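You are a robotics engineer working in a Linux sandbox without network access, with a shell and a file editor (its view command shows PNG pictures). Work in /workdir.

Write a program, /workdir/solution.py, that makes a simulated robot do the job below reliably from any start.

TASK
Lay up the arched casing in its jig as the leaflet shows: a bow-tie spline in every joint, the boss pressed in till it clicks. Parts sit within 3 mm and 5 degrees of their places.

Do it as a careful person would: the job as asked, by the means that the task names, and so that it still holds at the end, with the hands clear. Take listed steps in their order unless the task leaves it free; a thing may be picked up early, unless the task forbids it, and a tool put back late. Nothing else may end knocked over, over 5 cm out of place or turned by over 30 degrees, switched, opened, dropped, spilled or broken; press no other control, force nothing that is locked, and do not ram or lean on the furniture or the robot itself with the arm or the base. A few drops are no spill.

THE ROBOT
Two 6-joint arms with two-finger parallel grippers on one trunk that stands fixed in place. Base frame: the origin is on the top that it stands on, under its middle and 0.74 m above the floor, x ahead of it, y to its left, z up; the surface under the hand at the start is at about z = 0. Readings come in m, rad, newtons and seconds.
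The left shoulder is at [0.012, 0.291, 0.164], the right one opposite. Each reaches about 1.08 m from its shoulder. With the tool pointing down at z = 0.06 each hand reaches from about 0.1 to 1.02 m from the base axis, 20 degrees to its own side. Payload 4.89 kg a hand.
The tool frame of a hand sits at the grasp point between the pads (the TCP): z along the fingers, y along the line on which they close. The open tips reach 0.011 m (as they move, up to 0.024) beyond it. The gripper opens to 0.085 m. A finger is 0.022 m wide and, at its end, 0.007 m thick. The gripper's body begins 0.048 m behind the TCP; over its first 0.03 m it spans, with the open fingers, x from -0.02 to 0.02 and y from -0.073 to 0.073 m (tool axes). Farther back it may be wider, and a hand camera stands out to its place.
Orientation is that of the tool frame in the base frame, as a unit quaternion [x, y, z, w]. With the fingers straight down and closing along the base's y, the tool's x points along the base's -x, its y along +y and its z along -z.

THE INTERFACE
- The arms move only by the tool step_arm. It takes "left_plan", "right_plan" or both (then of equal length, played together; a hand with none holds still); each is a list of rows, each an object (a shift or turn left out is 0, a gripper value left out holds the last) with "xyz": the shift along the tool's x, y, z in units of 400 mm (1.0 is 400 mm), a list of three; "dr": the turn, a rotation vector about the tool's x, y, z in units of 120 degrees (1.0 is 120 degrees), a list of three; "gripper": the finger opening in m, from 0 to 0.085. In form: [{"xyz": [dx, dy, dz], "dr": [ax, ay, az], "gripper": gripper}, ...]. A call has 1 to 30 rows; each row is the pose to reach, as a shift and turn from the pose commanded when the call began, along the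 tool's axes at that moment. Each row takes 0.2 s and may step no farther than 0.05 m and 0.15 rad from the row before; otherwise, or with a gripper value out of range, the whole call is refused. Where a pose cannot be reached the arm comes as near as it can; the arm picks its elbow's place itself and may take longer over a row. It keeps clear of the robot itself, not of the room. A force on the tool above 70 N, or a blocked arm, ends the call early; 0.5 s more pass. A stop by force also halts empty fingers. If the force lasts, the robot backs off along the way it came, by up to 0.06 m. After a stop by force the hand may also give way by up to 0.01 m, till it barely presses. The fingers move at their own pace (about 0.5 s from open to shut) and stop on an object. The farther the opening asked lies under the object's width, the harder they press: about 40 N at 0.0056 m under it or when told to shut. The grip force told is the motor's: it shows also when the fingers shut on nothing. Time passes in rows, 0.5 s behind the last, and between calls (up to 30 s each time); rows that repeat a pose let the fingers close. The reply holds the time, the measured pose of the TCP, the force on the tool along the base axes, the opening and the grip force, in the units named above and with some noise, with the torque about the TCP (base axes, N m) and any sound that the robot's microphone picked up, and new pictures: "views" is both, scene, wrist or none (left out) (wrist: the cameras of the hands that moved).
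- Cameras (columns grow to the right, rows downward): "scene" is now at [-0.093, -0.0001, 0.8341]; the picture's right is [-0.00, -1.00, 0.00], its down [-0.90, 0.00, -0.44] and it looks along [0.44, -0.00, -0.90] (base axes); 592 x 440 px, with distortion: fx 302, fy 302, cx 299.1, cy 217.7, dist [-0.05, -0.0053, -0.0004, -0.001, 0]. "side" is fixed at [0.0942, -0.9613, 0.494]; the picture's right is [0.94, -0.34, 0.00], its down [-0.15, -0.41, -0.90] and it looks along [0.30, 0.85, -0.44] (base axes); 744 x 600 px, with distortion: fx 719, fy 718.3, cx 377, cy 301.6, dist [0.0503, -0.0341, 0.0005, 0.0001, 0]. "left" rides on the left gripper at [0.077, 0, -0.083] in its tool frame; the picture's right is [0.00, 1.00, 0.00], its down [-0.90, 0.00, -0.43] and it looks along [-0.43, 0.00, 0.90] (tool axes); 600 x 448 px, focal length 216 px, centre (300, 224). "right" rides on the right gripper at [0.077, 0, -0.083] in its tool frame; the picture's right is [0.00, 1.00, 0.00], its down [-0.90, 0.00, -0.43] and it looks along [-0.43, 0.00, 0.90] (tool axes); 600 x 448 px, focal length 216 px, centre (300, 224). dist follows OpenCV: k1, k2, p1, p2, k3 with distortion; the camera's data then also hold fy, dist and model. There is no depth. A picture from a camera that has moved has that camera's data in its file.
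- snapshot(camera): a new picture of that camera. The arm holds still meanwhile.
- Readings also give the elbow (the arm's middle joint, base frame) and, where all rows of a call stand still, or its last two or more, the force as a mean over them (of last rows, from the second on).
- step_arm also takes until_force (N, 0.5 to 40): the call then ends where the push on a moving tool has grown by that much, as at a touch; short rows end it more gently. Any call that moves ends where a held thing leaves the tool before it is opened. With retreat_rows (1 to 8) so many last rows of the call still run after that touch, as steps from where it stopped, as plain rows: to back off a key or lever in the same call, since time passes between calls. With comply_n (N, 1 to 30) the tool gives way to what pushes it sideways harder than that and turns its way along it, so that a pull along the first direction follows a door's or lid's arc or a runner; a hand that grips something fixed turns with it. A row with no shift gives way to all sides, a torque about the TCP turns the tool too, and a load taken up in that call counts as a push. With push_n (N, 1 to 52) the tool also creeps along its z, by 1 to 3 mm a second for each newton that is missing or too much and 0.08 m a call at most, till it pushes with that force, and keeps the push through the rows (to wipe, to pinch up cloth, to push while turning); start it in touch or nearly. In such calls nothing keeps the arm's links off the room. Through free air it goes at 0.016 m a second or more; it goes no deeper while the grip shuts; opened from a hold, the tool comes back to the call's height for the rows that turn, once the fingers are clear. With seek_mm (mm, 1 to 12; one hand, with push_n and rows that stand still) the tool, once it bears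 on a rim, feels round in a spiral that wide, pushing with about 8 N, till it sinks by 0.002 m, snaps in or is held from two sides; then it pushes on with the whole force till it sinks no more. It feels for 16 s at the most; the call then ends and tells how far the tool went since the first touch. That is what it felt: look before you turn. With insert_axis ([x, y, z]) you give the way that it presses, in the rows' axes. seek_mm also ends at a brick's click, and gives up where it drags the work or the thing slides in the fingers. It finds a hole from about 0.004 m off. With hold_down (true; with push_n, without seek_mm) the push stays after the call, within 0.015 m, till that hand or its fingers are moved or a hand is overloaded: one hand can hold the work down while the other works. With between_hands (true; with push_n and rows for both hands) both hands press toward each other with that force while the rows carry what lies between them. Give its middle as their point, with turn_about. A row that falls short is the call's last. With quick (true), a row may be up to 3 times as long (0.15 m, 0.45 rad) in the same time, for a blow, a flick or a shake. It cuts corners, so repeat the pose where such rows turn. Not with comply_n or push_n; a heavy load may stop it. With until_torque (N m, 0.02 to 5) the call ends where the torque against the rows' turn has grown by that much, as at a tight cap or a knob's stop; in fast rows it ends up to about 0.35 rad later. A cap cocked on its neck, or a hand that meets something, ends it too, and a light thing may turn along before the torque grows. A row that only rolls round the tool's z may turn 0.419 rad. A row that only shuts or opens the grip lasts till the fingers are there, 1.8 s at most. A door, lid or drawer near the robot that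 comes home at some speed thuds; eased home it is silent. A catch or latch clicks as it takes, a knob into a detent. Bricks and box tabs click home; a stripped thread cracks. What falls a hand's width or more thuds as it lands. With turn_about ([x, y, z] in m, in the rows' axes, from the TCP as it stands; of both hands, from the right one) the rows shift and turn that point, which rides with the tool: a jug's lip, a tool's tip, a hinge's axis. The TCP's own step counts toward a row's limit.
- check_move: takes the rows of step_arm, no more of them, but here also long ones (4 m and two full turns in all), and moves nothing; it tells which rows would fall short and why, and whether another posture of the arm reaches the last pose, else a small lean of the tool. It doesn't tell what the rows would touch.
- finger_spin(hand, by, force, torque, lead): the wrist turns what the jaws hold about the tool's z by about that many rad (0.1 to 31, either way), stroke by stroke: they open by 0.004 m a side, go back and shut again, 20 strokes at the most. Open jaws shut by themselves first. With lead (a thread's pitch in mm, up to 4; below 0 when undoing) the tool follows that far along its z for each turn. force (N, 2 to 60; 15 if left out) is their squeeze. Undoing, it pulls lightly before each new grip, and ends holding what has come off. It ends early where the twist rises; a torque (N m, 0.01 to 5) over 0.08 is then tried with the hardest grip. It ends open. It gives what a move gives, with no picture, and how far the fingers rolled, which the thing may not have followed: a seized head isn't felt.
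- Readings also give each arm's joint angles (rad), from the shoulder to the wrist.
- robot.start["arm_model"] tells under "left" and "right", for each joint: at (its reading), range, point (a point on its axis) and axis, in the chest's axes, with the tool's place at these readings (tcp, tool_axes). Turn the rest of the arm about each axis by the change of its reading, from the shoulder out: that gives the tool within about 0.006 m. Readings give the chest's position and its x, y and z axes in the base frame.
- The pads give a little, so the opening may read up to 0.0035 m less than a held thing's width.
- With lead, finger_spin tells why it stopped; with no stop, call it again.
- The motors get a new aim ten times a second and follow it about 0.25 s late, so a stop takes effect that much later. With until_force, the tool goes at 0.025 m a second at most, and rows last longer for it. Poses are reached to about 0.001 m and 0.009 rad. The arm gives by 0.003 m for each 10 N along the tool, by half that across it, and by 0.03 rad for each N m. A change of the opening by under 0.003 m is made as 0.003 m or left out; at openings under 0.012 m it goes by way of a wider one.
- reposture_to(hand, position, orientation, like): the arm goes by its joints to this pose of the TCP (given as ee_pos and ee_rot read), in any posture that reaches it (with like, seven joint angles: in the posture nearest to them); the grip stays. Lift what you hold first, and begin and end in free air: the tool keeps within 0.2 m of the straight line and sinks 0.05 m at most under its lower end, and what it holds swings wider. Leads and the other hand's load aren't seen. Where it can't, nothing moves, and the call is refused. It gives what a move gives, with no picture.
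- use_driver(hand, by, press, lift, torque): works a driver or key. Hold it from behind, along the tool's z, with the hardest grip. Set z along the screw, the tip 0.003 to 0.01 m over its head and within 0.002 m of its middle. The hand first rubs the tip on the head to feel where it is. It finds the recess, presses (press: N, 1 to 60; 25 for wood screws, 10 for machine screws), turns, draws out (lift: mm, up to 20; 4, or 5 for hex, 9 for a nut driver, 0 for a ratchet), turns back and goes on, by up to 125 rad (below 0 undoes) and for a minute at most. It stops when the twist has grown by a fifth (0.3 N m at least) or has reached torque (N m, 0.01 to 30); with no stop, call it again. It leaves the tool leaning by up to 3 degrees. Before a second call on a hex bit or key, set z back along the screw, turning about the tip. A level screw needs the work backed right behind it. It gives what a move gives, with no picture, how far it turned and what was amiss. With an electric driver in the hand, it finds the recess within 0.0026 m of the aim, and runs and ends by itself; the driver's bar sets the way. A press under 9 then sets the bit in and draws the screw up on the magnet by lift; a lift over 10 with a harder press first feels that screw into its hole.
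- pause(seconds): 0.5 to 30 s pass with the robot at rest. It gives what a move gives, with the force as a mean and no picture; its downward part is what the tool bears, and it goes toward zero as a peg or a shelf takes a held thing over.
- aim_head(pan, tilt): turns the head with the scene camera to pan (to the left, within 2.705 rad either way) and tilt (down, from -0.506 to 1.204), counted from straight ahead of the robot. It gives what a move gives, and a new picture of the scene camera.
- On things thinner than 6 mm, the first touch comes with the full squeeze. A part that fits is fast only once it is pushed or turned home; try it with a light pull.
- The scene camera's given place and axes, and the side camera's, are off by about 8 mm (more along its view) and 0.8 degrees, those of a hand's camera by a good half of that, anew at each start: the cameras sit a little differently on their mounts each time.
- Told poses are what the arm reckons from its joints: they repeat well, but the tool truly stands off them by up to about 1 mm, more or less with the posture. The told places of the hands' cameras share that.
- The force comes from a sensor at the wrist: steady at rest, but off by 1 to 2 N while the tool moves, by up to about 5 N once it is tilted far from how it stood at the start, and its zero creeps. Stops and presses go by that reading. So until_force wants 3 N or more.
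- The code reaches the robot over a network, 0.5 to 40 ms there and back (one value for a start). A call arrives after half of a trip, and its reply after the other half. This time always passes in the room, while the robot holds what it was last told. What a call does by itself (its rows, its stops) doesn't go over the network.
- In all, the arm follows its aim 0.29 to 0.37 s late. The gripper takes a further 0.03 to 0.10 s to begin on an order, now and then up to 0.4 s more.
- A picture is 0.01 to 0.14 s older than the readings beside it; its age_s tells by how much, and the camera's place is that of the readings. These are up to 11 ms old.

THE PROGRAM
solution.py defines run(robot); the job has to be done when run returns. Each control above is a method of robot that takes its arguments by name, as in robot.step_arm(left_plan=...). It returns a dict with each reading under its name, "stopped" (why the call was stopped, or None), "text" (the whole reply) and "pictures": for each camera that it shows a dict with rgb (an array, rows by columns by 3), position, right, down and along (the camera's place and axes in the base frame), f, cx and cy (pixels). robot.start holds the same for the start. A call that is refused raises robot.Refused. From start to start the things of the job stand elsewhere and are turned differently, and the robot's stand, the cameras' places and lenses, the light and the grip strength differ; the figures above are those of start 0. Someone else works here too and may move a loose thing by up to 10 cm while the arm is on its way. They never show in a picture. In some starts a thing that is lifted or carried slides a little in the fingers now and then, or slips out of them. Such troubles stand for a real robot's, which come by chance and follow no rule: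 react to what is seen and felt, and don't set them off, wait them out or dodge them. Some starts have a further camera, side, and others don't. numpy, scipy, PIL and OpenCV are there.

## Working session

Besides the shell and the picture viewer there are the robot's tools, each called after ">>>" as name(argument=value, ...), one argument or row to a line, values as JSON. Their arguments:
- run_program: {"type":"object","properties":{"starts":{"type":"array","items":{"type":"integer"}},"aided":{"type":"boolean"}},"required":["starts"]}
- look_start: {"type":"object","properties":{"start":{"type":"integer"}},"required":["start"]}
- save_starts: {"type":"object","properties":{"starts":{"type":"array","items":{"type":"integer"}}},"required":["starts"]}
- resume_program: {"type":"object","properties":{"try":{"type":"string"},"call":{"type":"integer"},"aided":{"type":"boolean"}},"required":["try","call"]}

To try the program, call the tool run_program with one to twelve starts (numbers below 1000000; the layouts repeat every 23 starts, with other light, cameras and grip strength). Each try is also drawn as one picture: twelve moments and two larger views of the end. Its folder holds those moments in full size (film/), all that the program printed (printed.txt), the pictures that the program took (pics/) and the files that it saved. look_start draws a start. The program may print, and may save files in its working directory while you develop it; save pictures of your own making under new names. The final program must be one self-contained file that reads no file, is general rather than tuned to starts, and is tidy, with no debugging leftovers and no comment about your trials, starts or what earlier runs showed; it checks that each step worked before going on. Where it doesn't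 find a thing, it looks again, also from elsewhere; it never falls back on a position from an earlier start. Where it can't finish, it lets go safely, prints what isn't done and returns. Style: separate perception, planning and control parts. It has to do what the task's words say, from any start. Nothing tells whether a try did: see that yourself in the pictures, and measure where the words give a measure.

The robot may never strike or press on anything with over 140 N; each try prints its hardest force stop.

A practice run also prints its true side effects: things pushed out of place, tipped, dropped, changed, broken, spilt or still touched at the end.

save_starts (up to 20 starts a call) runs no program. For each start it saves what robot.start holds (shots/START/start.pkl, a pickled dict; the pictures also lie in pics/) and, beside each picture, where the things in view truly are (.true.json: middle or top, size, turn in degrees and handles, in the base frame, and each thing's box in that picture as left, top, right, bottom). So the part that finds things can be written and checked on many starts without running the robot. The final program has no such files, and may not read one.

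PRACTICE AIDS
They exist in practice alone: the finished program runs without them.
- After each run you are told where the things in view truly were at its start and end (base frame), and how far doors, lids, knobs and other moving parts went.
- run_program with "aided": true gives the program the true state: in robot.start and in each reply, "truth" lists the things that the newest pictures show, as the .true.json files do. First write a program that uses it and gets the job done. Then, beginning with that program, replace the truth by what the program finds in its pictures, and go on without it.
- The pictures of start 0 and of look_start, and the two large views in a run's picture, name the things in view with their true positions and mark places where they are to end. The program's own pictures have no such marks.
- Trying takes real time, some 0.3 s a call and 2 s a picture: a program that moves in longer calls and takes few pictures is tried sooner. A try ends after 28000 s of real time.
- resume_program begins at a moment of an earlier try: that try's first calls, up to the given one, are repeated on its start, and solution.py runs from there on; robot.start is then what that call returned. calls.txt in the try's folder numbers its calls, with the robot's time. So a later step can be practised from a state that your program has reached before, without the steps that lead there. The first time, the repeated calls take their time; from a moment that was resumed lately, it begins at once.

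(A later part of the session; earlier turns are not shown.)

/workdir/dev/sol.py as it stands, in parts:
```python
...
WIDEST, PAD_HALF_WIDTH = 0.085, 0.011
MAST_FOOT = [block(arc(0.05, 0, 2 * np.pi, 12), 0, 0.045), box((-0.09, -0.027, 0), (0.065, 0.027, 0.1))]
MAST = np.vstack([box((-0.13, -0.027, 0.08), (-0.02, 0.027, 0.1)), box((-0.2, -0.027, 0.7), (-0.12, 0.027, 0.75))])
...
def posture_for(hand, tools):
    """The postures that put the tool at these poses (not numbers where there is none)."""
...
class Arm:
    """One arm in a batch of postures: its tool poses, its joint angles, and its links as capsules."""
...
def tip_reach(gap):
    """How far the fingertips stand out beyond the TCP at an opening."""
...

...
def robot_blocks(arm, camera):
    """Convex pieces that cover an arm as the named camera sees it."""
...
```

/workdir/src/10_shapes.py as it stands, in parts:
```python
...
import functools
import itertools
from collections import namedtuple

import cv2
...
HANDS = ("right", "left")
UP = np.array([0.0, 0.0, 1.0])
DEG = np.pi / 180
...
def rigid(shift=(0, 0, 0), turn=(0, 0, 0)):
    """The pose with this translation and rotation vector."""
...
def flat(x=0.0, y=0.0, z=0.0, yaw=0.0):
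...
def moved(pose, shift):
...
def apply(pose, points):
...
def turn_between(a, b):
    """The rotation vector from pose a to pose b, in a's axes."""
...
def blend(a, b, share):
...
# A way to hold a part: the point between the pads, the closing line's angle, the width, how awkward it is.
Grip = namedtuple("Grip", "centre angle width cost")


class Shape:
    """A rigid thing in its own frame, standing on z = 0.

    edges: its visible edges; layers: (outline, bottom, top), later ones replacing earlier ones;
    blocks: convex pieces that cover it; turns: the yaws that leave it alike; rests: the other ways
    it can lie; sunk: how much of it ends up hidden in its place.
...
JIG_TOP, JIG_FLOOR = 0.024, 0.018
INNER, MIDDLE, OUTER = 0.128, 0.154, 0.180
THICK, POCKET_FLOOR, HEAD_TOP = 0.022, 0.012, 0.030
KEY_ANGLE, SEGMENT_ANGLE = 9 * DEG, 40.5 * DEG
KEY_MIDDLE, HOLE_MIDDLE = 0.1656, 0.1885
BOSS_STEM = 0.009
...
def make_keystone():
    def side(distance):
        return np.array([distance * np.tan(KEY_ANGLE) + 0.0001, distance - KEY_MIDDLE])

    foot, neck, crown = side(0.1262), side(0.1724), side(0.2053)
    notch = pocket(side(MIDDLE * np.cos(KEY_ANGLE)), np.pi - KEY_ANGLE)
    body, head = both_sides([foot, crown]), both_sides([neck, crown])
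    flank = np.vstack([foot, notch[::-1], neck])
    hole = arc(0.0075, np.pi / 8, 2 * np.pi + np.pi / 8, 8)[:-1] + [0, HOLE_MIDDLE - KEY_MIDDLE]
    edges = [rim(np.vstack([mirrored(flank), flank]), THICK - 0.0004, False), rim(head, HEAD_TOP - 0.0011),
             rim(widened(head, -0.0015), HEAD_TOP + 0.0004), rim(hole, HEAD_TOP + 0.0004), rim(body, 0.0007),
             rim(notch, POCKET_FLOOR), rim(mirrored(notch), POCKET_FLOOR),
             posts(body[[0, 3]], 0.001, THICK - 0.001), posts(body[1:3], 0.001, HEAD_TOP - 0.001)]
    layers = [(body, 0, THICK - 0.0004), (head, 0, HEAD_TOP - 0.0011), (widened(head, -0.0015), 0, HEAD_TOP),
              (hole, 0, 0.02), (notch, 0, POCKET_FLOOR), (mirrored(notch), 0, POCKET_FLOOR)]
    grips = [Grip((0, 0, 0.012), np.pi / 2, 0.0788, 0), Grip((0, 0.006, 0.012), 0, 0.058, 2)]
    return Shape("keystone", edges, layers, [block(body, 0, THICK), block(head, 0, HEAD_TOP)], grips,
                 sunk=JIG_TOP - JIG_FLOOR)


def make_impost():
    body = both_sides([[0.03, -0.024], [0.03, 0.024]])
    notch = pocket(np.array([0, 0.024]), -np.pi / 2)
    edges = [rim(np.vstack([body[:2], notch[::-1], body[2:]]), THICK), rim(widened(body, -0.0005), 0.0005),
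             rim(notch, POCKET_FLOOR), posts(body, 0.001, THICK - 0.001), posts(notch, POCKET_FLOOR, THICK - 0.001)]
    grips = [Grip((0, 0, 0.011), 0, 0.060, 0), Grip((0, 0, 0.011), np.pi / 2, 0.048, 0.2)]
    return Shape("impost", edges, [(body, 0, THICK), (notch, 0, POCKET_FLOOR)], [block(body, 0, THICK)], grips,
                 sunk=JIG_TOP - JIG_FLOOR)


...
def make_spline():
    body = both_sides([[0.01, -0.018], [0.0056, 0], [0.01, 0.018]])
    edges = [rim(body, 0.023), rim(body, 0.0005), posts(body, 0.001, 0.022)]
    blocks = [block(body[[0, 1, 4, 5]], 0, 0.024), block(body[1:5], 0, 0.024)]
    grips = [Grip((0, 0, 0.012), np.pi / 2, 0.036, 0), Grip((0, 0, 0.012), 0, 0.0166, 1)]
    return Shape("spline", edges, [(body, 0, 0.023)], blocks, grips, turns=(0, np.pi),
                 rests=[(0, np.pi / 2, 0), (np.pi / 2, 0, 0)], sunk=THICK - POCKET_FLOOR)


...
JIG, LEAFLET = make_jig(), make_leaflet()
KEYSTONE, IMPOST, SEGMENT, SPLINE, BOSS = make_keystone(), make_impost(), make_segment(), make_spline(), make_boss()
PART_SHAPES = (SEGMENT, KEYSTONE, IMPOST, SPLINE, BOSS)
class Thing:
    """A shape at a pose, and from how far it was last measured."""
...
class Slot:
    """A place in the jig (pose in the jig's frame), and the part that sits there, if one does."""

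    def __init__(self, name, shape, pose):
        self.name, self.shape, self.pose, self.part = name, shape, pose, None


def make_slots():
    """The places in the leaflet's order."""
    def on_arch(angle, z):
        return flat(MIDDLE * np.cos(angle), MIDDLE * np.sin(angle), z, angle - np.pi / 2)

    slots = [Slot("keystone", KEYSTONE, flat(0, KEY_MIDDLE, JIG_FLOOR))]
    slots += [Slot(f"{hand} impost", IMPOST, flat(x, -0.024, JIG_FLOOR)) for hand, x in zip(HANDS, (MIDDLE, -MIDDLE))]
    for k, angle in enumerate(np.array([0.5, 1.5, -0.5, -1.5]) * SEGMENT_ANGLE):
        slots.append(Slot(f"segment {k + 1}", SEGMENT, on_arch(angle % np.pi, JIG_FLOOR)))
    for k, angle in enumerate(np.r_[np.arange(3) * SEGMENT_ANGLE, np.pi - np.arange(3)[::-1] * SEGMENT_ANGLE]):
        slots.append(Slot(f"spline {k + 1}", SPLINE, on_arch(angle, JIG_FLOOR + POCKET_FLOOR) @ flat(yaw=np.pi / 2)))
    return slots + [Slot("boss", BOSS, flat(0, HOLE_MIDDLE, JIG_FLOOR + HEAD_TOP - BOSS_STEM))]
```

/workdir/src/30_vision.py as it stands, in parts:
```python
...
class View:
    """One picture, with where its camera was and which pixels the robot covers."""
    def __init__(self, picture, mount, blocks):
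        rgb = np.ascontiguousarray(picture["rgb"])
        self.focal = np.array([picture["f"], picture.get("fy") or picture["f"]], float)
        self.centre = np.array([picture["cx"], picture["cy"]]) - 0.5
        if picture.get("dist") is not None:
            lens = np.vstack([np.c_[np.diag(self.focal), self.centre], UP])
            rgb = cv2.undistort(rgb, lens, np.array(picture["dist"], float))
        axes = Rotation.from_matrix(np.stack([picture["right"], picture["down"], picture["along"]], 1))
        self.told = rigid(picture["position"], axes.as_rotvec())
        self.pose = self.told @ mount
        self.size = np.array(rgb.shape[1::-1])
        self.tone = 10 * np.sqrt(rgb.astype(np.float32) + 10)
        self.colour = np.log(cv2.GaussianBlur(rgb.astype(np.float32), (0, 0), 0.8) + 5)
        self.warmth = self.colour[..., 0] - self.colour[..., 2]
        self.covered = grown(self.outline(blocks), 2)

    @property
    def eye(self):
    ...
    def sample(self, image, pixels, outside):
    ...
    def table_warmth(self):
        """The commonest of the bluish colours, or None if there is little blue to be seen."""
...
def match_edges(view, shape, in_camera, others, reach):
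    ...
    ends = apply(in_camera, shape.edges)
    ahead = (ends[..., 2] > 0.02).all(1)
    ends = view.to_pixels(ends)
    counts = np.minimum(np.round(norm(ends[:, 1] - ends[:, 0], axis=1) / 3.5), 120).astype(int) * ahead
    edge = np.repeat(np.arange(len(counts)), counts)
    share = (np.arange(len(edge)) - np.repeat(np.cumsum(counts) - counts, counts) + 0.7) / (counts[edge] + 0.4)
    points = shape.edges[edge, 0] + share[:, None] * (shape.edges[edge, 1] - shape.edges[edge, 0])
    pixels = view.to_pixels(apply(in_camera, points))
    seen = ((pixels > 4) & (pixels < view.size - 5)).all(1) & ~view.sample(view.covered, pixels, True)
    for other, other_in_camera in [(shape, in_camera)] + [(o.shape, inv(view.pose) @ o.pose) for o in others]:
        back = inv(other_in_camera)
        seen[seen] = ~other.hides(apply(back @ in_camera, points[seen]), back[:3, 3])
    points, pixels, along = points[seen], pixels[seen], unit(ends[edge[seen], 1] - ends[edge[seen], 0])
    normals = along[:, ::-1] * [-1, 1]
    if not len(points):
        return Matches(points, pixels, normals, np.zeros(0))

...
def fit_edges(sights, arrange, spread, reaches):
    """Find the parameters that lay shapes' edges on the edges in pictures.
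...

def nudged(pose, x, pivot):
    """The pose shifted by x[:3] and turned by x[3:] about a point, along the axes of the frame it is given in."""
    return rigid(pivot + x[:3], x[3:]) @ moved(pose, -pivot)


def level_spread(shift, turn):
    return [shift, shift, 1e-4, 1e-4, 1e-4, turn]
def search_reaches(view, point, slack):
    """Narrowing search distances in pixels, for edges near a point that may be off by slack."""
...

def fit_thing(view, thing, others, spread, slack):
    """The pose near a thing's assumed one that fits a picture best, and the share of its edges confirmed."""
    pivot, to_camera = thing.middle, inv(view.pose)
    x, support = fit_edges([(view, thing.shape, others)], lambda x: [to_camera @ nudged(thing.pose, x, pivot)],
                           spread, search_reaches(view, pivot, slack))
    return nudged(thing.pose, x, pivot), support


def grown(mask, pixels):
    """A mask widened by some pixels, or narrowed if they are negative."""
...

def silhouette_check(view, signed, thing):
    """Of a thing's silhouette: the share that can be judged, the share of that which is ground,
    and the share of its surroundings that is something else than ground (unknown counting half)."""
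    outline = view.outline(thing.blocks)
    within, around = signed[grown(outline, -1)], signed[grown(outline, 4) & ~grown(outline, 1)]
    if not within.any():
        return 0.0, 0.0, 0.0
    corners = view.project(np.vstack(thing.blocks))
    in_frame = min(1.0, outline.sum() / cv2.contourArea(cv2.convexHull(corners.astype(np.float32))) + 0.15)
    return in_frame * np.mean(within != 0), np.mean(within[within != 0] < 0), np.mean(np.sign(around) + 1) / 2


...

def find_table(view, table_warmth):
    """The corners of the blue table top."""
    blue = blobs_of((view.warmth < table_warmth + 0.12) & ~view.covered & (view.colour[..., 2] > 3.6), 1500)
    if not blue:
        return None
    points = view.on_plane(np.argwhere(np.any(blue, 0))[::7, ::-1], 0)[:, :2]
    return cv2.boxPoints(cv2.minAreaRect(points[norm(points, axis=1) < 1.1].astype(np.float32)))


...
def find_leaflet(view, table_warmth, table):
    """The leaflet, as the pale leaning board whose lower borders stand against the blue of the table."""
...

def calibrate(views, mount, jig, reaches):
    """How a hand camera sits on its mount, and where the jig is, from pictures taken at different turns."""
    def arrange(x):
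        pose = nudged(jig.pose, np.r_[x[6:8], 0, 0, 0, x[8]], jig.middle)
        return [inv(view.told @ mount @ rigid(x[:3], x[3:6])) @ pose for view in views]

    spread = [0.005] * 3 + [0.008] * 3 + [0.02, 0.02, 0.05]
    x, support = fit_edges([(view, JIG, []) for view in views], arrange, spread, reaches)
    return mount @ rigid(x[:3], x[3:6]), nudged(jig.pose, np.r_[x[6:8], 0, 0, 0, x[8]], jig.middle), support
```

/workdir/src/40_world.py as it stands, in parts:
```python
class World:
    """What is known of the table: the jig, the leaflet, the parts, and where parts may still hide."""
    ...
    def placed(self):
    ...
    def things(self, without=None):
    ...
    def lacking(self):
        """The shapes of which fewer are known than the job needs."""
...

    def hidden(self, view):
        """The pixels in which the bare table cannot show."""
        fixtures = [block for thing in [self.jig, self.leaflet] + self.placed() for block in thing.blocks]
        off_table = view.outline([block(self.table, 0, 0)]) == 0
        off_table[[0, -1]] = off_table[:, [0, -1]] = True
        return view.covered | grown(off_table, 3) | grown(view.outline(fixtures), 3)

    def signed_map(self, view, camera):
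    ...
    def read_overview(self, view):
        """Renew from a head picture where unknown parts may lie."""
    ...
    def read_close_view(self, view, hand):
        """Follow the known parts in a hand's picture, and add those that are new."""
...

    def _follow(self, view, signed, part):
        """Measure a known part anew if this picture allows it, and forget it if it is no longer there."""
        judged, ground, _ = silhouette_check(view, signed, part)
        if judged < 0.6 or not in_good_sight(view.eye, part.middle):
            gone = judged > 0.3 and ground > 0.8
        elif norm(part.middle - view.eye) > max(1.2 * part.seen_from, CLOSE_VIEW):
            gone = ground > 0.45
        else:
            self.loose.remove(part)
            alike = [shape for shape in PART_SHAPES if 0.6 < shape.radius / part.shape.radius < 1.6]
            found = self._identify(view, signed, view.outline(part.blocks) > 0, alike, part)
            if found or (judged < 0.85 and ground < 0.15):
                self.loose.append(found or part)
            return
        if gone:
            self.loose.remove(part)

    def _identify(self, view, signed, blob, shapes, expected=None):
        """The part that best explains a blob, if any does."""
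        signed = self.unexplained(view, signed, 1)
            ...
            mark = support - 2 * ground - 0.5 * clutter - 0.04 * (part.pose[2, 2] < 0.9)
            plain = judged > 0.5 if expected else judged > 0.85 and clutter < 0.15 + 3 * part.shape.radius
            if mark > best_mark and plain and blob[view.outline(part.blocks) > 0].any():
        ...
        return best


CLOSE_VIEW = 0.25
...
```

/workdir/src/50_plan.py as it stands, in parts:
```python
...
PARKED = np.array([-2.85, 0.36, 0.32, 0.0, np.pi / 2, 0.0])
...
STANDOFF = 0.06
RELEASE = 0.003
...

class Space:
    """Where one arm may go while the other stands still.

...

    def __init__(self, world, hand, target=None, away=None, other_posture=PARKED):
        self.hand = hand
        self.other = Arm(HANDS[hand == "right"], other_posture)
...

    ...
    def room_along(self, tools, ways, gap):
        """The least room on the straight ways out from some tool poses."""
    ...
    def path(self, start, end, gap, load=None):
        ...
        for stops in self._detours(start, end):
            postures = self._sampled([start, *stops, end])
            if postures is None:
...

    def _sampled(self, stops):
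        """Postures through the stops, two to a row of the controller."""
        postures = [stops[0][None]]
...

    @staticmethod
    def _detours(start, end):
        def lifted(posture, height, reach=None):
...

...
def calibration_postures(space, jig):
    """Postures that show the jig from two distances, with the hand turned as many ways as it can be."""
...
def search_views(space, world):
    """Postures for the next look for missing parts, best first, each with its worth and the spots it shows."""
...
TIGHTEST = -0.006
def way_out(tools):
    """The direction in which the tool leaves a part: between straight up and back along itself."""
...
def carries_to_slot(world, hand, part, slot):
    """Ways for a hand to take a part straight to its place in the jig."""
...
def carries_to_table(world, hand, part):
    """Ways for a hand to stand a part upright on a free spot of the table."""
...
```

```bash
cd /workdir/src; python - <<'E'
s=open('30_vision.py').read()
s=s.replace('''def fit_thing(view, thing, others, spread, slack):
    """The pose near a thing's assumed one that fits a picture best, and the share of its edges confirmed."""
    pivot, to_camera = thing.middle, inv(view.pose)
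    x, support = fit_edges([(view, thing.shape, others)], lambda x: [to_camera @ nudged(thing.pose, x, pivot)],
                           spread, search_reaches(view, pivot, slack))
    return nudged(thing.pose, x, pivot), support
''','''def fit_group(view, group, others, pivot, spread, slack):
    """The common move of some things that fits a picture best, and the share of their edges confirmed.

    The spread is that of shifts along and turns about the axes of the pivot, which is a pose.
    """
    def move(x):
        return pivot @ rigid(x[:3], x[3:]) @ inv(pivot)

    to_camera = inv(view.pose)
    sights = [(view, thing.shape, [other for other in group + others if other is not thing]) for thing in group]
    x, support = fit_edges(sights, lambda x: [to_camera @ move(x) @ thing.pose for thing in group],
                           spread, search_reaches(view, pivot[:3, 3], slack))
    return move(x), support


def fit_thing(view, thing, others, spread, slack, axes=np.eye(4)):
    """The pose near a thing's assumed one that fits a picture best, and the share of its edges confirmed."""
    move, support = fit_group(view, [thing], others, moved(axes, thing.middle - axes[:3, 3]), spread, slack)
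    return move @ thing.pose, support
''')
s=s.replace('''def nudged(pose, x, pivot):
    """The pose shifted by x[:3] and turned by x[3:] about a point, along the axes of the frame it is given in."""
    return rigid(pivot + x[:3], x[3:]) @ moved(pose, -pivot)


''','')
a=s.index('def calibrate(')
s=s[:a]+'''def calibrate(views, mount, jig, jig_spread, reaches):
    """How a camera sits on its mount, and where the jig is, from pictures of the jig."""
    def results(x):
        return mount @ rigid(x[:3], x[3:6]), jig.pose @ flat(x[6], x[7], 0, x[8])

    def arrange(x):
        seat, pose = results(x)
        return [inv(view.told @ seat) @ pose for view in views]

    spread = [0.006] * 3 + [0.01] * 3 + [jig_spread, jig_spread, 2 * jig_spread]
    x, support = fit_edges([(view, JIG, []) for view in views], arrange, spread, reaches)
    return *results(x), support


def measure_hold(view, tool, shape, hold, width):
    """How a carried part sits in the fingers, as the tool's pose in its frame; None if it cannot be made out."""
    def fit(guess, spread, slack):
        pose, support = fit_thing(view, Thing(shape, tool @ inv(guess)), [], spread, slack, tool)
        return support, inv(pose) @ tool

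    steady = fit(hold, [0.0003, 0.0002, 0.0002, 0.003, 0.004, 0.004], 0.0015)
    slides = [rigid((x, 0, -z)) @ rigid((0, 0, tip_reach(width)), (0, turn, 0)) @ flat(z=-tip_reach(width))
              for x in (0,) for z in (0, 0.004) for turn in (0, 0.15, -0.15)]
    slid = max((fit(hold @ slide, [0.002, 0.0003, 0.002, 0.005, 0.08, 0.02], 0.004) for slide in slides),
               key=lambda result: result[0])
    support, found = slid if slid[0] > steady[0] + 0.06 else steady
    return found if support > 0.35 else None


'''
s=s.replace("def find_table(view, table_warmth):","def find_table(view, table_warmth):")
s=s.replace('''def silhouette_check(view, signed, thing):
    """Of a thing's silhouette: the share that can be judged, the share of that which is ground,
    and the share of its surroundings that is something else than ground (unknown counting half)."""
    outline = view.outline(thing.blocks)
    within, around = signed[grown(outline, -1)], signed[grown(outline, 4) & ~grown(outline, 1)]
''','''def silhouette_check(view, signed, thing):
    """Of a thing's silhouette: the share that can be judged, the share of that which is ground,
    and the share of its surroundings into which it might go on (wood, or hidden by the robot or the frame)."""
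    outline = view.outline(thing.blocks)
    within, ring = signed[grown(outline, -1)], grown(outline, 4) & ~grown(outline, 1)
''')
s=s.replace("np.mean(np.sign(around) + 1) / 2\n","clutter\n")
s=s.replace("""    return in_frame *""","""    clutter = np.mean((signed[ring] > 0) + 0.5 * view.covered[ring])
    return in_frame *""")
s=s.replace("""        self.covered = grown(self.outline(blocks), 2)
""","""        robot = self.outline(blocks)
        robot[:2], robot[-2:], robot[:, :2], robot[:, -2:] = 1, 1, 1, 1
        self.covered = grown(robot, 2)
""")
s=s.replace("seen = ((pixels > 4) & (pixels < view.size - 5)).all(1) & ~view.sample(view.covered, pixels, True)","seen = ~view.sample(view.covered, pixels, True)")
open('30_vision.py','w').write(s)

s=open('40_world.py').read()
s=s.replace("""        off_table[[0, -1]] = off_table[:, [0, -1]] = True
        return view.covered | grown(off_table, 3) | grown(view.outline(fixtures), 3)
""","""        return view.covered | off_table | grown(view.outline(fixtures), 2)
""")
s=s.replace("judged > 0.85 and clutter","judged > 0.65 and clutter")
s=s.replace('''    def _follow(self''','''    def register(self, view, slot):
        """Where the jig appears to stand from this view, judged near a slot by its edges and the parts in it."""
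        pivot = flat(*(self.jig.pose @ slot.pose)[:3, 3])
        move, support = fit_group(view, [self.jig] + self.placed(), self.loose, pivot,
                                  [0.001, 0.001, 0.0005, 0.0015, 0.0015, 0.003], 0.002)
        return move if support > 0.3 else None

    def goal_for(self, view, slot, carried):
        """Where a part has to go as this view has it: its slot, shifted to suit the parts that it joins."""
        move = self.register(view, slot)
        if move is None:
            return None
        place = move @ self.jig.pose @ slot.pose
        others = [Thing(thing.shape, move @ thing.pose) for thing in self.things()] + [carried]
        shifts = []
        for mate in slot.mates:
            if mate.part:
                guess = Thing(mate.shape, move @ mate.part.pose)
                pose, support = fit_thing(view, guess, others, level_spread(0.0003, 0.004), 0.0015)
                joint = slot.pose if slot.shape is not SEGMENT else blend(slot.pose, mate.pose, 0.7)
                if support > 0.3:
                    mate.part.pose = inv(move) @ pose
                seen = inv(place) @ move @ mate.part.pose @ inv(mate.pose) @ joint
                shifts.append(seen[:3, 3] - (inv(slot.pose) @ joint)[:3, 3])
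        shift = np.mean(shifts, 0) if shifts else np.zeros(3)
        if slot.shape is SEGMENT:
            return place @ flat(shift[0], 0, 0, -shift[0] / MIDDLE)
        return place @ flat(*shift[:2])

    def inspect(self, view, slot, guess):
        """The part near a slot as this view shows it, or None; and whether it sits there properly."""
        move = self.register(view, slot)
        if move is None:
            return None, False
        others = [Thing(thing.shape, move @ thing.pose) for thing in self.things(slot.part)]
        pose, support = fit_thing(view, Thing(slot.shape, move @ guess), others,
                                  [0.001, 0.001, 0.0005, 0.01, 0.01, 0.02], 0.003)
        if support < 0.35:
            return None, False
        part = Thing(slot.shape, inv(move) @ pose, norm(pose[:3, 3] - view.eye))
        error = inv(self.jig.pose @ slot.pose) @ part.pose
        askew = min(norm(turn_between(flat(yaw=turn), error)) for turn in slot.shape.turns)
        return part, norm(error[:3, 3]) < 0.002 and (askew < 3 * DEG or slot.shape is BOSS)

    def _follow(self''')
open('40_world.py','w').write(s)

s=open('10_shapes.py').read()
s=s.replace('''    """A place in the jig (pose in the jig's frame), and the part that sits there, if one does."""

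    def __init__(self, name, shape, pose):
        self.name, self.shape, self.pose, self.part = name, shape, pose, None
''','''    """A place in the jig: its pose in the jig's frame, the slots it joins, and the part in it, if any."""

    def __init__(self, name, shape, pose, mates=()):
        self.name, self.shape, self.pose, self.mates, self.part = name, shape, pose, mates, None
''')
a=s.index('    slots = [Slot("keystone"')
s=s[:a]+'''    keystone = Slot("keystone", KEYSTONE, flat(0, KEY_MIDDLE, JIG_FLOOR))
    imposts, segments, splines = [], [], []
    for side, sign, foot in (("right", 1, 0), ("left", -1, np.pi)):
        impost = Slot(f"{side} impost", IMPOST, flat(sign * MIDDLE, -0.024, JIG_FLOOR))
        lower = Slot(f"lower {side} segment", SEGMENT, on_arch(foot + sign * 0.5 * SEGMENT_ANGLE, JIG_FLOOR), [impost])
        upper = Slot(f"upper {side} segment", SEGMENT, on_arch(foot + sign * 1.5 * SEGMENT_ANGLE, JIG_FLOOR),
                     [lower, keystone])
        chain = [impost, lower, upper, keystone]
        for k, level in enumerate(("bottom", "middle", "top")):
            pose = on_arch(foot + sign * k * SEGMENT_ANGLE, JIG_FLOOR + POCKET_FLOOR) @ flat(yaw=np.pi / 2)
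            splines.append(Slot(f"{level} {side} spline", SPLINE, pose, chain[k:k + 2]))
        imposts.append(impost)
        segments += [lower, upper]
    boss = Slot("boss", BOSS, flat(0, HOLE_MIDDLE, JIG_FLOOR + HEAD_TOP - BOSS_STEM), [keystone])
    return [keystone] + imposts + segments + splines + [boss]


'''
s=s.replace('''Grip = namedtuple("Grip", "centre angle width cost")
''','''Grip = namedtuple("Grip", "centre angle width cost")


def with_offsets(grip, by, width=None):
    """A grip, and the two more awkward ones with the pads slid sideways along their faces."""
    across = by * np.array([-np.sin(grip.angle), np.cos(grip.angle), 0])
    return [grip] + [Grip(grip.centre + side * across, grip.angle, width or grip.width, grip.cost + 4) for side in (1, -1)]
''')
s=s.replace("grips = [Grip((0, 0, 0.012), np.pi / 2, 0.0788, 0), Grip((0, 0.006, 0.012), 0, 0.058, 2)]","grips = with_offsets(Grip((0, 0, 0.012), np.pi / 2, 0.079, 0), 0.008) + [Grip((0, 0.006, 0.012), 0, 0.058, 2)]")
s=s.replace("grips = [Grip((0, 0, 0.011), 0, 0.060, 0), Grip((0, 0, 0.011), np.pi / 2, 0.048, 0.2)]","grips = (with_offsets(Grip((0, 0, 0.011), 0, 0.060, 0), 0.012)\n             + with_offsets(Grip((0, 0, 0.011), np.pi / 2, 0.048, 0.2), 0.016))")
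s=s.replace("grips = [Grip((0, 0, 0.012), np.pi / 2, 0.036, 0), Grip((0, 0, 0.012), 0, 0.0166, 1)]","grips = (with_offsets(Grip((0, 0, 0.012), np.pi / 2, 0.036, 0), 0.006)\n             + with_offsets(Grip((0, 0, 0.012), 0, 0.0166, 1), 0.011, 0.02))")
open('10_shapes.py','w').write(s)
E
cat > 60_control.py <<'E'
# ======================================================================================================
# Control: turning poses into the robot's rows
# ======================================================================================================

class Driver:
    """Moves the hands through given tool poses and keeps track of what they were last told."""
    SHIFT_UNIT, TURN_UNIT, ROWS_PER_CALL = 0.4, 120 * DEG, 20

    def __init__(self, robot):
        self.robot, self.reading = robot, robot.start
        self.told = {hand: self.tool(hand) for hand in HANDS}

    def tool(self, hand):
        return rigid(self.reading[f"{hand}_ee_pos"], Rotation.from_quat(self.reading[f"{hand}_ee_rot"]).as_rotvec())

    def posture(self, hand):
        return posture_for(hand, self.tool(hand))

    def gap(self, hand):
        return float(np.clip(self.reading[f"{hand}_finger_gap"], 0, WIDEST))

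    def picture(self, camera):
        return self.robot.snapshot(camera=camera)["pictures"][camera]

    def aim_head(self, pan, tilt):
        return self.robot.aim_head(pan=pan, tilt=tilt)["pictures"]["scene"]

    def _rows(self, hand, tools, gap=None):
        rows = [{"xyz": (np.round((inv(self.told[hand]) @ tool)[:3, 3], 4) / self.SHIFT_UNIT).tolist(),
                 "dr": (turn_between(self.told[hand], tool) / self.TURN_UNIT).tolist()} for tool in tools]
        return rows if gap is None else [dict(row, gripper=float(gap)) for row in rows]

    def first_unreachable(self, hand, tools):
        """The index of the first of these poses that the controller would not reach, or None."""
        text = self.robot.check_move(**{f"{hand}_plan": self._rows(hand, tools)})["text"]
        short = re.search(r"fall short: rows? (\d+)", text)
        return int(short.group(1)) - 1 if short else None

    def follow(self, hand, tools, gap=None, **options):
        """Go through the poses, one row each; True if the last was reached without a stop."""
        steps = [self.told[hand]]
        for tool in tools:
            steps += self._between(steps[-1], tool, 0.049)
        for first in range(1, len(steps), self.ROWS_PER_CALL):
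            part = steps[first:first + self.ROWS_PER_CALL]
            self.reading = self.robot.step_arm(**{f"{hand}_plan": self._rows(hand, part, gap)}, **options)
            tool = self.tool(hand)
            arrived = norm(tool[:3, 3] - part[-1][:3, 3]) < 0.004 and norm(turn_between(tool, part[-1])) < 0.04
            if self.reading["stopped"] or not arrived or "push_n" in options:
                self.told[hand] = tool
                return False
            self.told[hand] = blend(part[-1], tool, 0.25)
        return True

    @staticmethod
    def _between(start, end, step):
        rows = int(max(norm(end[:3, 3] - start[:3, 3]) / step, norm(turn_between(start, end)) / 0.148)) + 1
        return [blend(start, end, (k + 1) / rows) for k in range(rows)]

    def line(self, hand, goals, step=0.02, **options):
        """Go straight from pose to pose, at a step per row."""
        tools = [self.told[hand]]
        for goal in goals:
            tools += self._between(tools[-1], goal, step)
        return self.follow(hand, tools[1:], **options)

    def align(self, hand, goal):
        """Go to a nearby pose, and correct what the arm misses it by."""
        self.line(hand, [goal])
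        for _ in range(3):
            miss = goal[:3, 3] - self.tool(hand)[:3, 3]
            if norm(miss[:2]) < 0.0004 or norm(miss) > 0.004:
                break
            self.follow(hand, [moved(self.told[hand], 0.7 * miss)])

    def fingers(self, hand, gap):
        self.follow(hand, [self.told[hand]], gap)
        return self.gap(hand)

    def press(self, hand, force, rows=4, **options):
        """Push straight down with a force; returns what the robot says about it."""
        down = (-self.told[hand][2, :3]).tolist()
        self.follow(hand, [self.told[hand]] * rows, push_n=force, insert_axis=down, **options)
        return self.reading["text"]


E
cat > 70_job.py <<'E'
# ======================================================================================================
# The job
# ======================================================================================================

class Stuck(Exception):
    """The job cannot go on."""


class Job:
    HEAD_AIMS = ((0.0, 1.11), (0.3, 1.0), (-0.3, 1.0), (0.0, 0.85))
    TRIES_PER_SLOT = 14

    def __init__(self, robot):
        self.driver = Driver(robot)
        self.mounts = {camera: np.eye(4) for camera in HANDS + ("scene",)}
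        self.world, self.hand, self.refused = None, None, []

    # ---- looking -------------------------------------------------------------------------------------

    def view(self, camera, picture=None, arms=None):
        blocks = [block for arm in arms or self.arms() for block in robot_blocks(arm, camera)]
        return View(picture or self.driver.picture(camera), self.mounts[camera], blocks + MAST_FOOT + [MAST])

    def arms(self):
        return [Arm(hand, self.driver.posture(hand), self.driver.gap(hand)) for hand in HANDS]

    def look(self):
        """Take a picture with the working hand and bring the map up to date."""
        view = self.view(self.hand)
        self.world.read_close_view(view, self.hand)
        return view

    def find_workplace(self):
        """Find the table, the jig and the leaflet from the head, then measure the jig with both hands."""
        for pan, tilt in self.HEAD_AIMS:
            picture = self.driver.aim_head(pan, tilt)
            view = self.view("scene", picture)
            blue = view.table_warmth()
            table = None if blue is None else find_table(view, blue)
            jig, leaflet = (None if table is None else find(view, blue, table) for find in (find_jig, find_leaflet))
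            if jig and leaflet:
                break
        else:
            raise Stuck("the jig or the leaflet was not found")
        self.world = World(table, jig, leaflet)
        arms = self.arms()
        shots = [(hand, shot) for hand in HANDS[::-1] for shot in self.calibrate_hand(hand)]
        for reaches in ((12, 8, 5, 3), (3, 2, 2)):
            self.mounts["scene"] = calibrate([view], self.mounts["scene"], self.world.jig, 1e-5, reaches)[0]
            view = self.view("scene", picture, arms)
        self.world = World(find_table(view, blue), self.world.jig, find_leaflet(view, blue, table) or leaflet)
        self.world.read_overview(view)
        for hand, shot in shots:
            self.world.read_close_view(self.view(hand, *shot), hand)

    def calibrate_hand(self, hand):
        """Learn how a hand's camera sits on its mount; returns the pictures taken for it."""
        self.use(hand)
        shots = []
        for posture in calibration_postures(Space(self.world, hand), self.world.jig):
            if self.travel(posture, WIDEST):
                shots.append((self.driver.picture(hand), self.arms()))
        for reaches in ((20, 14, 10, 6, 4), (4, 3, 2, 2)):
            views = [self.view(hand, *shot) for shot in shots]
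            self.mounts[hand], self.world.jig.pose, support = calibrate(views, self.mounts[hand], self.world.jig, 0.02, reaches)
        if len(shots) < 3 or support < 0.45:
            raise Stuck(f"the {hand} hand's camera does not make out the jig")
        return shots

    def search(self, shapes, looks=14):
        """Look round with the hands till enough parts of these shapes are known."""
        for _ in range(looks):
            if not set(shapes) & set(self.world.lacking()):
                return True
            options = [(worth * (1 if hand == self.hand else 0.5), hand, posture, shown) for hand in HANDS
                       for worth, posture, shown in search_views(Space(self.world, hand), self.world)]
            for _, hand, posture, shown in sorted(options, key=lambda option: -option[0]):
                self.use(hand)
                if self.travel(posture, WIDEST):
                    self.look()
                    self.world.doubt[shown] *= 0.4
                    break
        return not set(shapes) & set(self.world.lacking())

    def find_again(self, shape):
        """Search anew for a part that is not where it was, starting from the head's overview."""
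        for _ in range(2):
            self.use(None)
            self.world.read_overview(self.view("scene"))
            if self.search([shape], 8):
                return

    # ---- moving about --------------------------------------------------------------------------------

    def withdraw_from_start(self):
        """Raise both hands above everything, and fold the arms away."""
        for hand in HANDS:
            start = self.driver.posture(hand)
            raised = np.r_[start[:2], max(start[2], 0.33), start[3:]]
            folded = np.r_[start[0], PARKED[1], 0.38, PARKED[3:5], start[5]]
            self.driver.follow(hand, Arm(hand, sampled(hand, [start, raised, folded, PARKED])).tools[2::2], WIDEST)

    def use(self, hand):
        """Make a hand the working one, parking the other."""
        if self.hand not in (None, hand) and not self.travel(PARKED, WIDEST):
            raise Stuck(f"the {self.hand} arm cannot get out of the way")
        self.hand = hand

    def travel(self, posture, gap, load=None):
        """Bring the working hand to a posture through free space; load: the points of a part that it carries."""
        for _ in range(3):
            path = Space(self.world, self.hand).path(self.driver.posture(self.hand), posture, gap, load)
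            if path and self.driver.follow(self.hand, path + path[-1:], gap if load is None else None):
                return True
            if load is not None and not self.holding():
                return False
            tool = self.driver.told[self.hand]
            self.driver.line(self.hand, [moved(tool, 0.03 * way_out(tool))], until_force=15)
        return False

    def hover(self, tool, gap, load=None):
        return self.travel(posture_for(self.hand, moved(tool, STANDOFF * way_out(tool))), gap, load)

    def back_off(self, distance=STANDOFF):
        tool = self.driver.told[self.hand]
        clear = moved(tool, 0.012 * UP)
        self.driver.line(self.hand, [blend(tool, clear, 0.5), moved(tool, distance * way_out(tool))] * 1, 0.015)

    def holding(self):
        return self.driver.gap(self.hand) > 0.008

    # ---- handling parts ------------------------------------------------------------------------------

    def choose(self, parts, planner):
        """The cheapest carry for any of the parts that has not been refused before, with its part."""
        best = None
        for part, hand in itertools.product(parts, HANDS):
            for carry in planner(hand, part):
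                tools = (part.pose @ carry.hold, carry.goal @ carry.hold)
                if not any(hand == other and alike(tool, pose) for other, pose in self.refused for tool in tools):
                    cost = carry.cost + 0.9 * (hand != self.hand) + 0.5 * norm(part.middle - self.driver.tool(hand)[:3, 3])
                    if best is None or cost < best[0]:
                        best = cost, part, carry
                    break
        return best and best[1:]

    def take(self, part, carry):
        """Look at a part from close by, grip it and lift it; returns the tool's pose in its frame, or None."""
        driver, hand = self.driver, carry.hand
        self.use(hand)
        if not self.hover(part.pose @ carry.hold, carry.opening):
            self.refused.append((hand, part.pose @ carry.hold))
            return None
        self.look()
        seen = self.world.same_part(part)
        if seen is None:
            return None
        tool = seen.pose @ carry.hold
        if Space(self.world, hand, target=seen).room_along(tool[None], way_out(tool)[None], carry.opening)[0] < TIGHTEST - 0.002:
            return None
        if driver.first_unreachable(hand, [moved(tool, 0.03 * way_out(tool)), tool]) is not None:
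            self.refused.append((hand, tool))
            return None
        driver.line(hand, [moved(tool, 0.035 * way_out(tool))])
        if not driver.line(hand, [tool], until_force=8):
            self.back_off()
            return None
        gripped = driver.tool(hand)
        if abs(driver.fingers(hand, 0) - carry.width + 0.001) > 0.004:
            driver.fingers(hand, carry.opening)
            self.back_off()
            return None
        self.world.loose.remove(seen)
        self.back_off()
        return settled_hold(inv(seen.pose) @ gripped, carry.hold)

    def let_go(self, carry, part):
        """Open the fingers as far as there is room, and leave the part."""
        tool = self.driver.told[self.hand]
        space = Space(self.world, self.hand, away=part)
        roomy = space.room_along(tool[None], way_out(tool)[None], carry.opening)[0] > TIGHTEST
        self.driver.fingers(self.hand, carry.opening if roomy else carry.width + RELEASE)
        self.back_off()

    def set_down(self, shape, carry, hold):
        """Stand the carried part on the free spot that is the carry's goal."""
        tool = carry.goal @ hold
        if not self.hover(tool, carry.width, apply(inv(hold), shape.corners)):
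            return
        self.driver.line(self.hand, [moved(tool, 0.02 * way_out(tool))])
        self.driver.line(self.hand, [moved(tool, 0.003 * UP), moved(tool, -0.002 * UP)], until_force=5)
        part = Thing(shape, carry.goal)
        self.let_go(carry, None)
        self.world.loose.append(part)

    def seat(self, slot, carry, hold):
        """Put the carried part into its slot, and check that it sits there."""
        driver, hand, shape = self.driver, self.hand, slot.shape
        turn = inv(self.world.jig.pose @ slot.pose) @ carry.goal
        for _ in range(3):
            if not self.hover(carry.goal @ hold, carry.width, apply(inv(hold), shape.corners)):
                return
            view, tool = self.view(hand), driver.tool(hand)
            hold = measure_hold(view, tool, shape, hold, carry.width)
            if hold is None:
                return
            goal = self.world.goal_for(view, slot, Thing(shape, tool @ inv(hold)))
            if goal is not None and self.insert(slot, goal, turn @ hold):
                guess = driver.tool(hand) @ inv(hold)
                self.let_go(carry, None)
                part, seated = self.world.inspect(self.view(hand), slot, guess)
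                if seated:
                    part.pose = part.pose @ inv(turn)
                    slot.part = part
                elif part:
                    self.world.loose.append(part)
                return
            self.back_off()

    def insert(self, slot, goal, hold):
        """Lower a part into its place by feel; True if it went all the way."""
        driver, hand = self.driver, self.hand

        def at(outward, above):
            return goal @ flat(0, outward, above) @ hold

        def left_to_go():
            return (driver.tool(hand) @ inv(hold))[2, 3] - goal[2, 3]

        entry = slot.shape.sunk + 0.0025
        if slot.shape is SEGMENT:
            driver.line(hand, [at(0.003, THICK + 0.005)])
            if not driver.line(hand, [at(0.003, entry), at(0, entry)], until_force=8):
                return False
        else:
            driver.line(hand, [at(0, entry + 0.012)])
        driver.align(hand, at(0, entry))
        driver.line(hand, [at(0, -0.001)], 0.003, until_force=10)
        if left_to_go() > 0.0015:
            driver.press(hand, 12, seek_mm=2)
        if slot.shape is BOSS:
            driver.press(hand, 35, 12)
        return left_to_go() < 0.0015

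    def fill(self, slot):
        """Bring a part into a slot, by way of a free spot on the table if it cannot be taken there directly."""
        world = self.world
        for _ in range(self.TRIES_PER_SLOT):
            parts = [part for part in world.loose if part.shape is slot.shape]
            if not parts:
                self.find_again(slot.shape)
                continue
            direct = self.choose(parts, lambda hand, part: carries_to_slot(world, hand, part, slot))
            plan = direct or self.choose(parts, lambda hand, part: carries_to_table(world, hand, part))
            if not plan:
                raise Stuck(f"no part for the {slot.name} can be reached")
            part, carry = plan
            hold = self.take(part, carry)
            if hold is not None and direct:
                self.seat(slot, carry, hold)
            elif hold is not None:
                self.set_down(part.shape, carry, hold)
            if slot.part:
                return
        raise Stuck(f"the {slot.name} would not go in")

    def assemble(self):
        self.withdraw_from_start()
        self.find_workplace()
        self.search(PART_SHAPES)
        for slot in self.world.slots:
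            self.fill(slot)
        self.use(None)


def run(robot):
    job = Job(robot)
    try:
        job.assemble()
    except Stuck as reason:
        print(f"Not done: {reason}.")
E
python - <<'E'
s=open('/workdir/src/50_plan.py').read()
a=s.index("    def _sampled("); b=s.index("    @staticmethod\n    def _detours")
body=s[a:b]; s=s[:a]+s[b:]
body='\n'.join(l[4:] for l in body.split('\n')).replace("def _sampled(self, stops)","def sampled(hand, stops)").replace("self.hand","hand").replace("two to a row of the controller.","two to a row of the controller; None if some are out of reach.")
s=s.replace("class Space:",body+"\nclass Space:").replace("self._sampled([start","sampled(self.hand, [start")
s+='''def alike(a, b):
    return norm(a[:3, 3] - b[:3, 3]) < 0.006 and norm(turn_between(a, b)) < 4 * DEG


def settled_hold(before, planned):
    """The hold after the fingers have shut: they centre and square the part, but do not move it along the pads."""
    slip = inv(planned) @ before
    return planned @ rigid(slip[:3, 3] * [1, 0, 1], turn_between(np.eye(4), slip) * [0, 1, 0])


'''
open('/workdir/src/50_plan.py','w').write(s)
s=open('/workdir/src/40_world.py').read()
s=s.replace('''    def hidden(self, view):''','''    def same_part(self, part):
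        """A part as it is known now, turned like its earlier record; None unless it was just seen there from close by."""
        for other in self.loose:
            if other.shape is part.shape and other.seen_from < CLOSE_VIEW and norm(other.middle - part.middle) < 0.012:
                other.pose = min((other.pose @ flat(yaw=turn) for turn in part.shape.turns),
                                 key=lambda pose: norm(turn_between(pose, part.pose)))
                if norm(turn_between(other.pose, part.pose)) < 20 * DEG:
                    return other
        return None

    def hidden(self, view):''')
open('/workdir/src/40_world.py','w').write(s)
s=open('/workdir/src/10_shapes.py').read()
s=s.replace("import itertools\n","import itertools\nimport re\n")
open('/workdir/src/10_shapes.py','w').write(s)
E
cat > 90_dev.py <<'E'


# ---------------------------------------------------------------- development recorder (not in the final file)
import pickle, sys, time, traceback
np.set_printoptions(precision=1, suppress=True, linewidth=200)
_LOG, _CALLS, _LINES = [], [0], []


def _say(*a):
    line = ' '.join(str(x) for x in (f'#{_CALLS[0]}',) + a)
    _LINES.append(line)
    if _ECHO[0]: print(line, flush=True)
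_ECHO = [False]


def _pose(T):
    return f"({T[0,3]*1000:.1f},{T[1,3]*1000:.1f},{T[2,3]*1000:.1f} yaw{np.degrees(np.arctan2(T[1,0],T[0,0])):.1f} tilt{np.degrees(np.arccos(np.clip(abs(T[2,2]),0,1))):.1f})"


def _d(a, b):
    return f"{(inv(a) @ b)[:3,3]*1000}mm {np.degrees(turn_between(a, b))}deg"


class _Rec:
    def __init__(s, r):
        s.r, s.start, s.Refused = r, r.start, r.Refused
        _LOG.append(('start', {}, s._strip(r.start)))

    @staticmethod
    def _strip(rep):
        out = dict(rep)
        out['pictures'] = {c: dict(p, rgb=cv2.imencode('.png', np.ascontiguousarray(p['rgb']))[1]) for c, p in (rep.get('pictures') or {}).items()}
        return out

    def __getattr__(s, name):
        def call(**kw):
            _CALLS[0] += 1
            rep = getattr(s.r, name)(**kw)
            if not _ECHO[0]: _LOG.append((name, kw, s._strip(rep)))
            extra = [l for l in rep['text'].split('\n') if l and not l.startswith(('left_', 'right_', 'chest', 'head', 'clock', 'right joints', 'left joints'))]
            if name == 'step_arm' and (extra or rep['stopped']) or name == 'check_move' and 'short' in rep['text']:
                h = 'left' if 'left_plan' in kw else 'right'
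                _say('   ', name, {k: v for k, v in kw.items() if 'plan' not in k and k != 'insert_axis'}, rep['stopped'], extra, rep.get(h + '_ee_pos'), rep.get(h + '_ft_force'), rep.get(h + '_finger_gap'))
            return rep
        return call


def _spy(owner, name, show, before=None):
    f = owner[name] if isinstance(owner, dict) else getattr(owner, name)
    def g(*a, **k):
        if before: _say(before(*a, **k))
        r = f(*a, **k)
        t = show and show(r, *a, **k)
        if t: _say(t)
        return r
    if isinstance(owner, dict): owner[name] = g
    else: setattr(owner, name, g)


_G = globals()
_spy(_G, 'calibrate', lambda r, v, m, j, s, reaches: reaches[0] < 6 and f"calibrate n{len(v)} {_d(np.eye(4), r[0])} jig {_pose(r[1])} support {r[2]:.2f}")
_spy(_G, 'measure_hold', lambda r, v, t, s, h, w: f"  hold {'NONE' if r is None else _d(h, r)}")
_spy(World, 'goal_for', lambda r, w, v, s, c: f"  goal {'NONE' if r is None else _d(w.jig.pose @ s.pose, r)}")
_spy(World, 'inspect', lambda r, w, v, s, g: f"  inspect {s.name} {'NONE' if r[0] is None else _d(w.jig.pose @ s.pose, r[0].pose)} {r[1]}")
_spy(Job, 'look', lambda r, j: f"  look {j.hand} {len(j.world.loose)} known, lacking {[s.name for s in j.world.lacking()]} strays {len(j.world.strays)}")
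_spy(Job, 'take', lambda r, j, p, c: f"  took {'NO' if r is None else _d(c.hold, r)} gap {j.driver.gap(c.hand)}", lambda j, p, c: f"take {p.shape.name} {_pose(p.pose)} {c.hand} w{c.width} cost {c.cost:.1f} tool {_pose(p.pose @ c.hold)} -> {_pose(c.goal)}")
_spy(Job, 'insert', lambda r, j, s, g, h: f"  insert {r} {_d(g, j.driver.tool(j.hand) @ inv(h))} F {j.driver.reading[j.hand + '_ft_force']}")
_spy(Job, 'fill', None, lambda j, s: f"== {s.name} t={j.driver.reading['clock']}")
_spy(Job, 'travel', lambda r, *a, **k: not r and '  TRAVEL FAILED')
_spy(Job, 'find_again', None, lambda j, s: f"FIND AGAIN {s.name}")
_run = run


def run(robot):
    t0 = time.time()
    try:
        _run(_Rec(robot))
    except Exception:
        _say(traceback.format_exc()); print(traceback.format_exc()[-1200:])
    finally:
        if not _ECHO[0]:
            pickle.dump(_LOG, open('calls.pkl', 'wb'))
            open('log.txt', 'w').write('\n'.join(_LINES) + '\n')
            print(_CALLS[0], 'calls', round(time.time() - t0), 's real', round(time.process_time()), 's cpu')
E
cd /workdir; ./build.sh dev; python -c "import solution"; cd dev; python t_parts.py | head -18;  python t_plan.py 2 19
```

```text
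0 1.1 2 seg 1/0|seg 1/0|key 1/-0|spl 1/-0|spl 1/1
1 1.0 2 seg 2/0|seg 1/0|key 0/-0|spl 0/1|spl 0/2
2 0.9 3 seg 1/1|imp 1/-0|spl 1/-0
3 0.4 0 imp 1/-0|spl 1/0|spl 0/0
4 0.0 0 
5 0.2 0 seg 1/0
6 0.6 0 key 0/-1|imp 1/-0|spl 1/-0|spl 0/-0 []
7 0.3 0 key 1/-1 []
8 0.1 1 spl 1/0
9 0.0 0 
10 0.0 0 
11 0.0 0 
12 0.0 0 
13 0.1 1 
14 0.7 3 spl 1/0
15 0.9 3 imp 2/-0|spl 2/-0|spl 1/1|spl 2/1
16 1.3 3 seg 1/1|seg 1/0|key 1/-0|imp 1/-0|spl 2/0|spl 1/0|spl 1/-0
17 0.2 2 spl 1/-0
2 9 keyr0:0 impr0:0 impr0:0 segr0:0 segr0:0 segl0:0 <<NO upper left segment [0.19 0.45]>> splr0:0 splr0:0 splr0:0 splr0:0 spll0:1 spll10:2 bosr0:0
19 8 keyr0:0 impr0:0 impr30:3 segl0:0 segr0:0 segl0:0 segr0:3 spll0:0 splr0:0 splr0:0 splr0:1 spll10:1 <<NO top left spline [ 0.17 -0.15]>> bosl20:2
```

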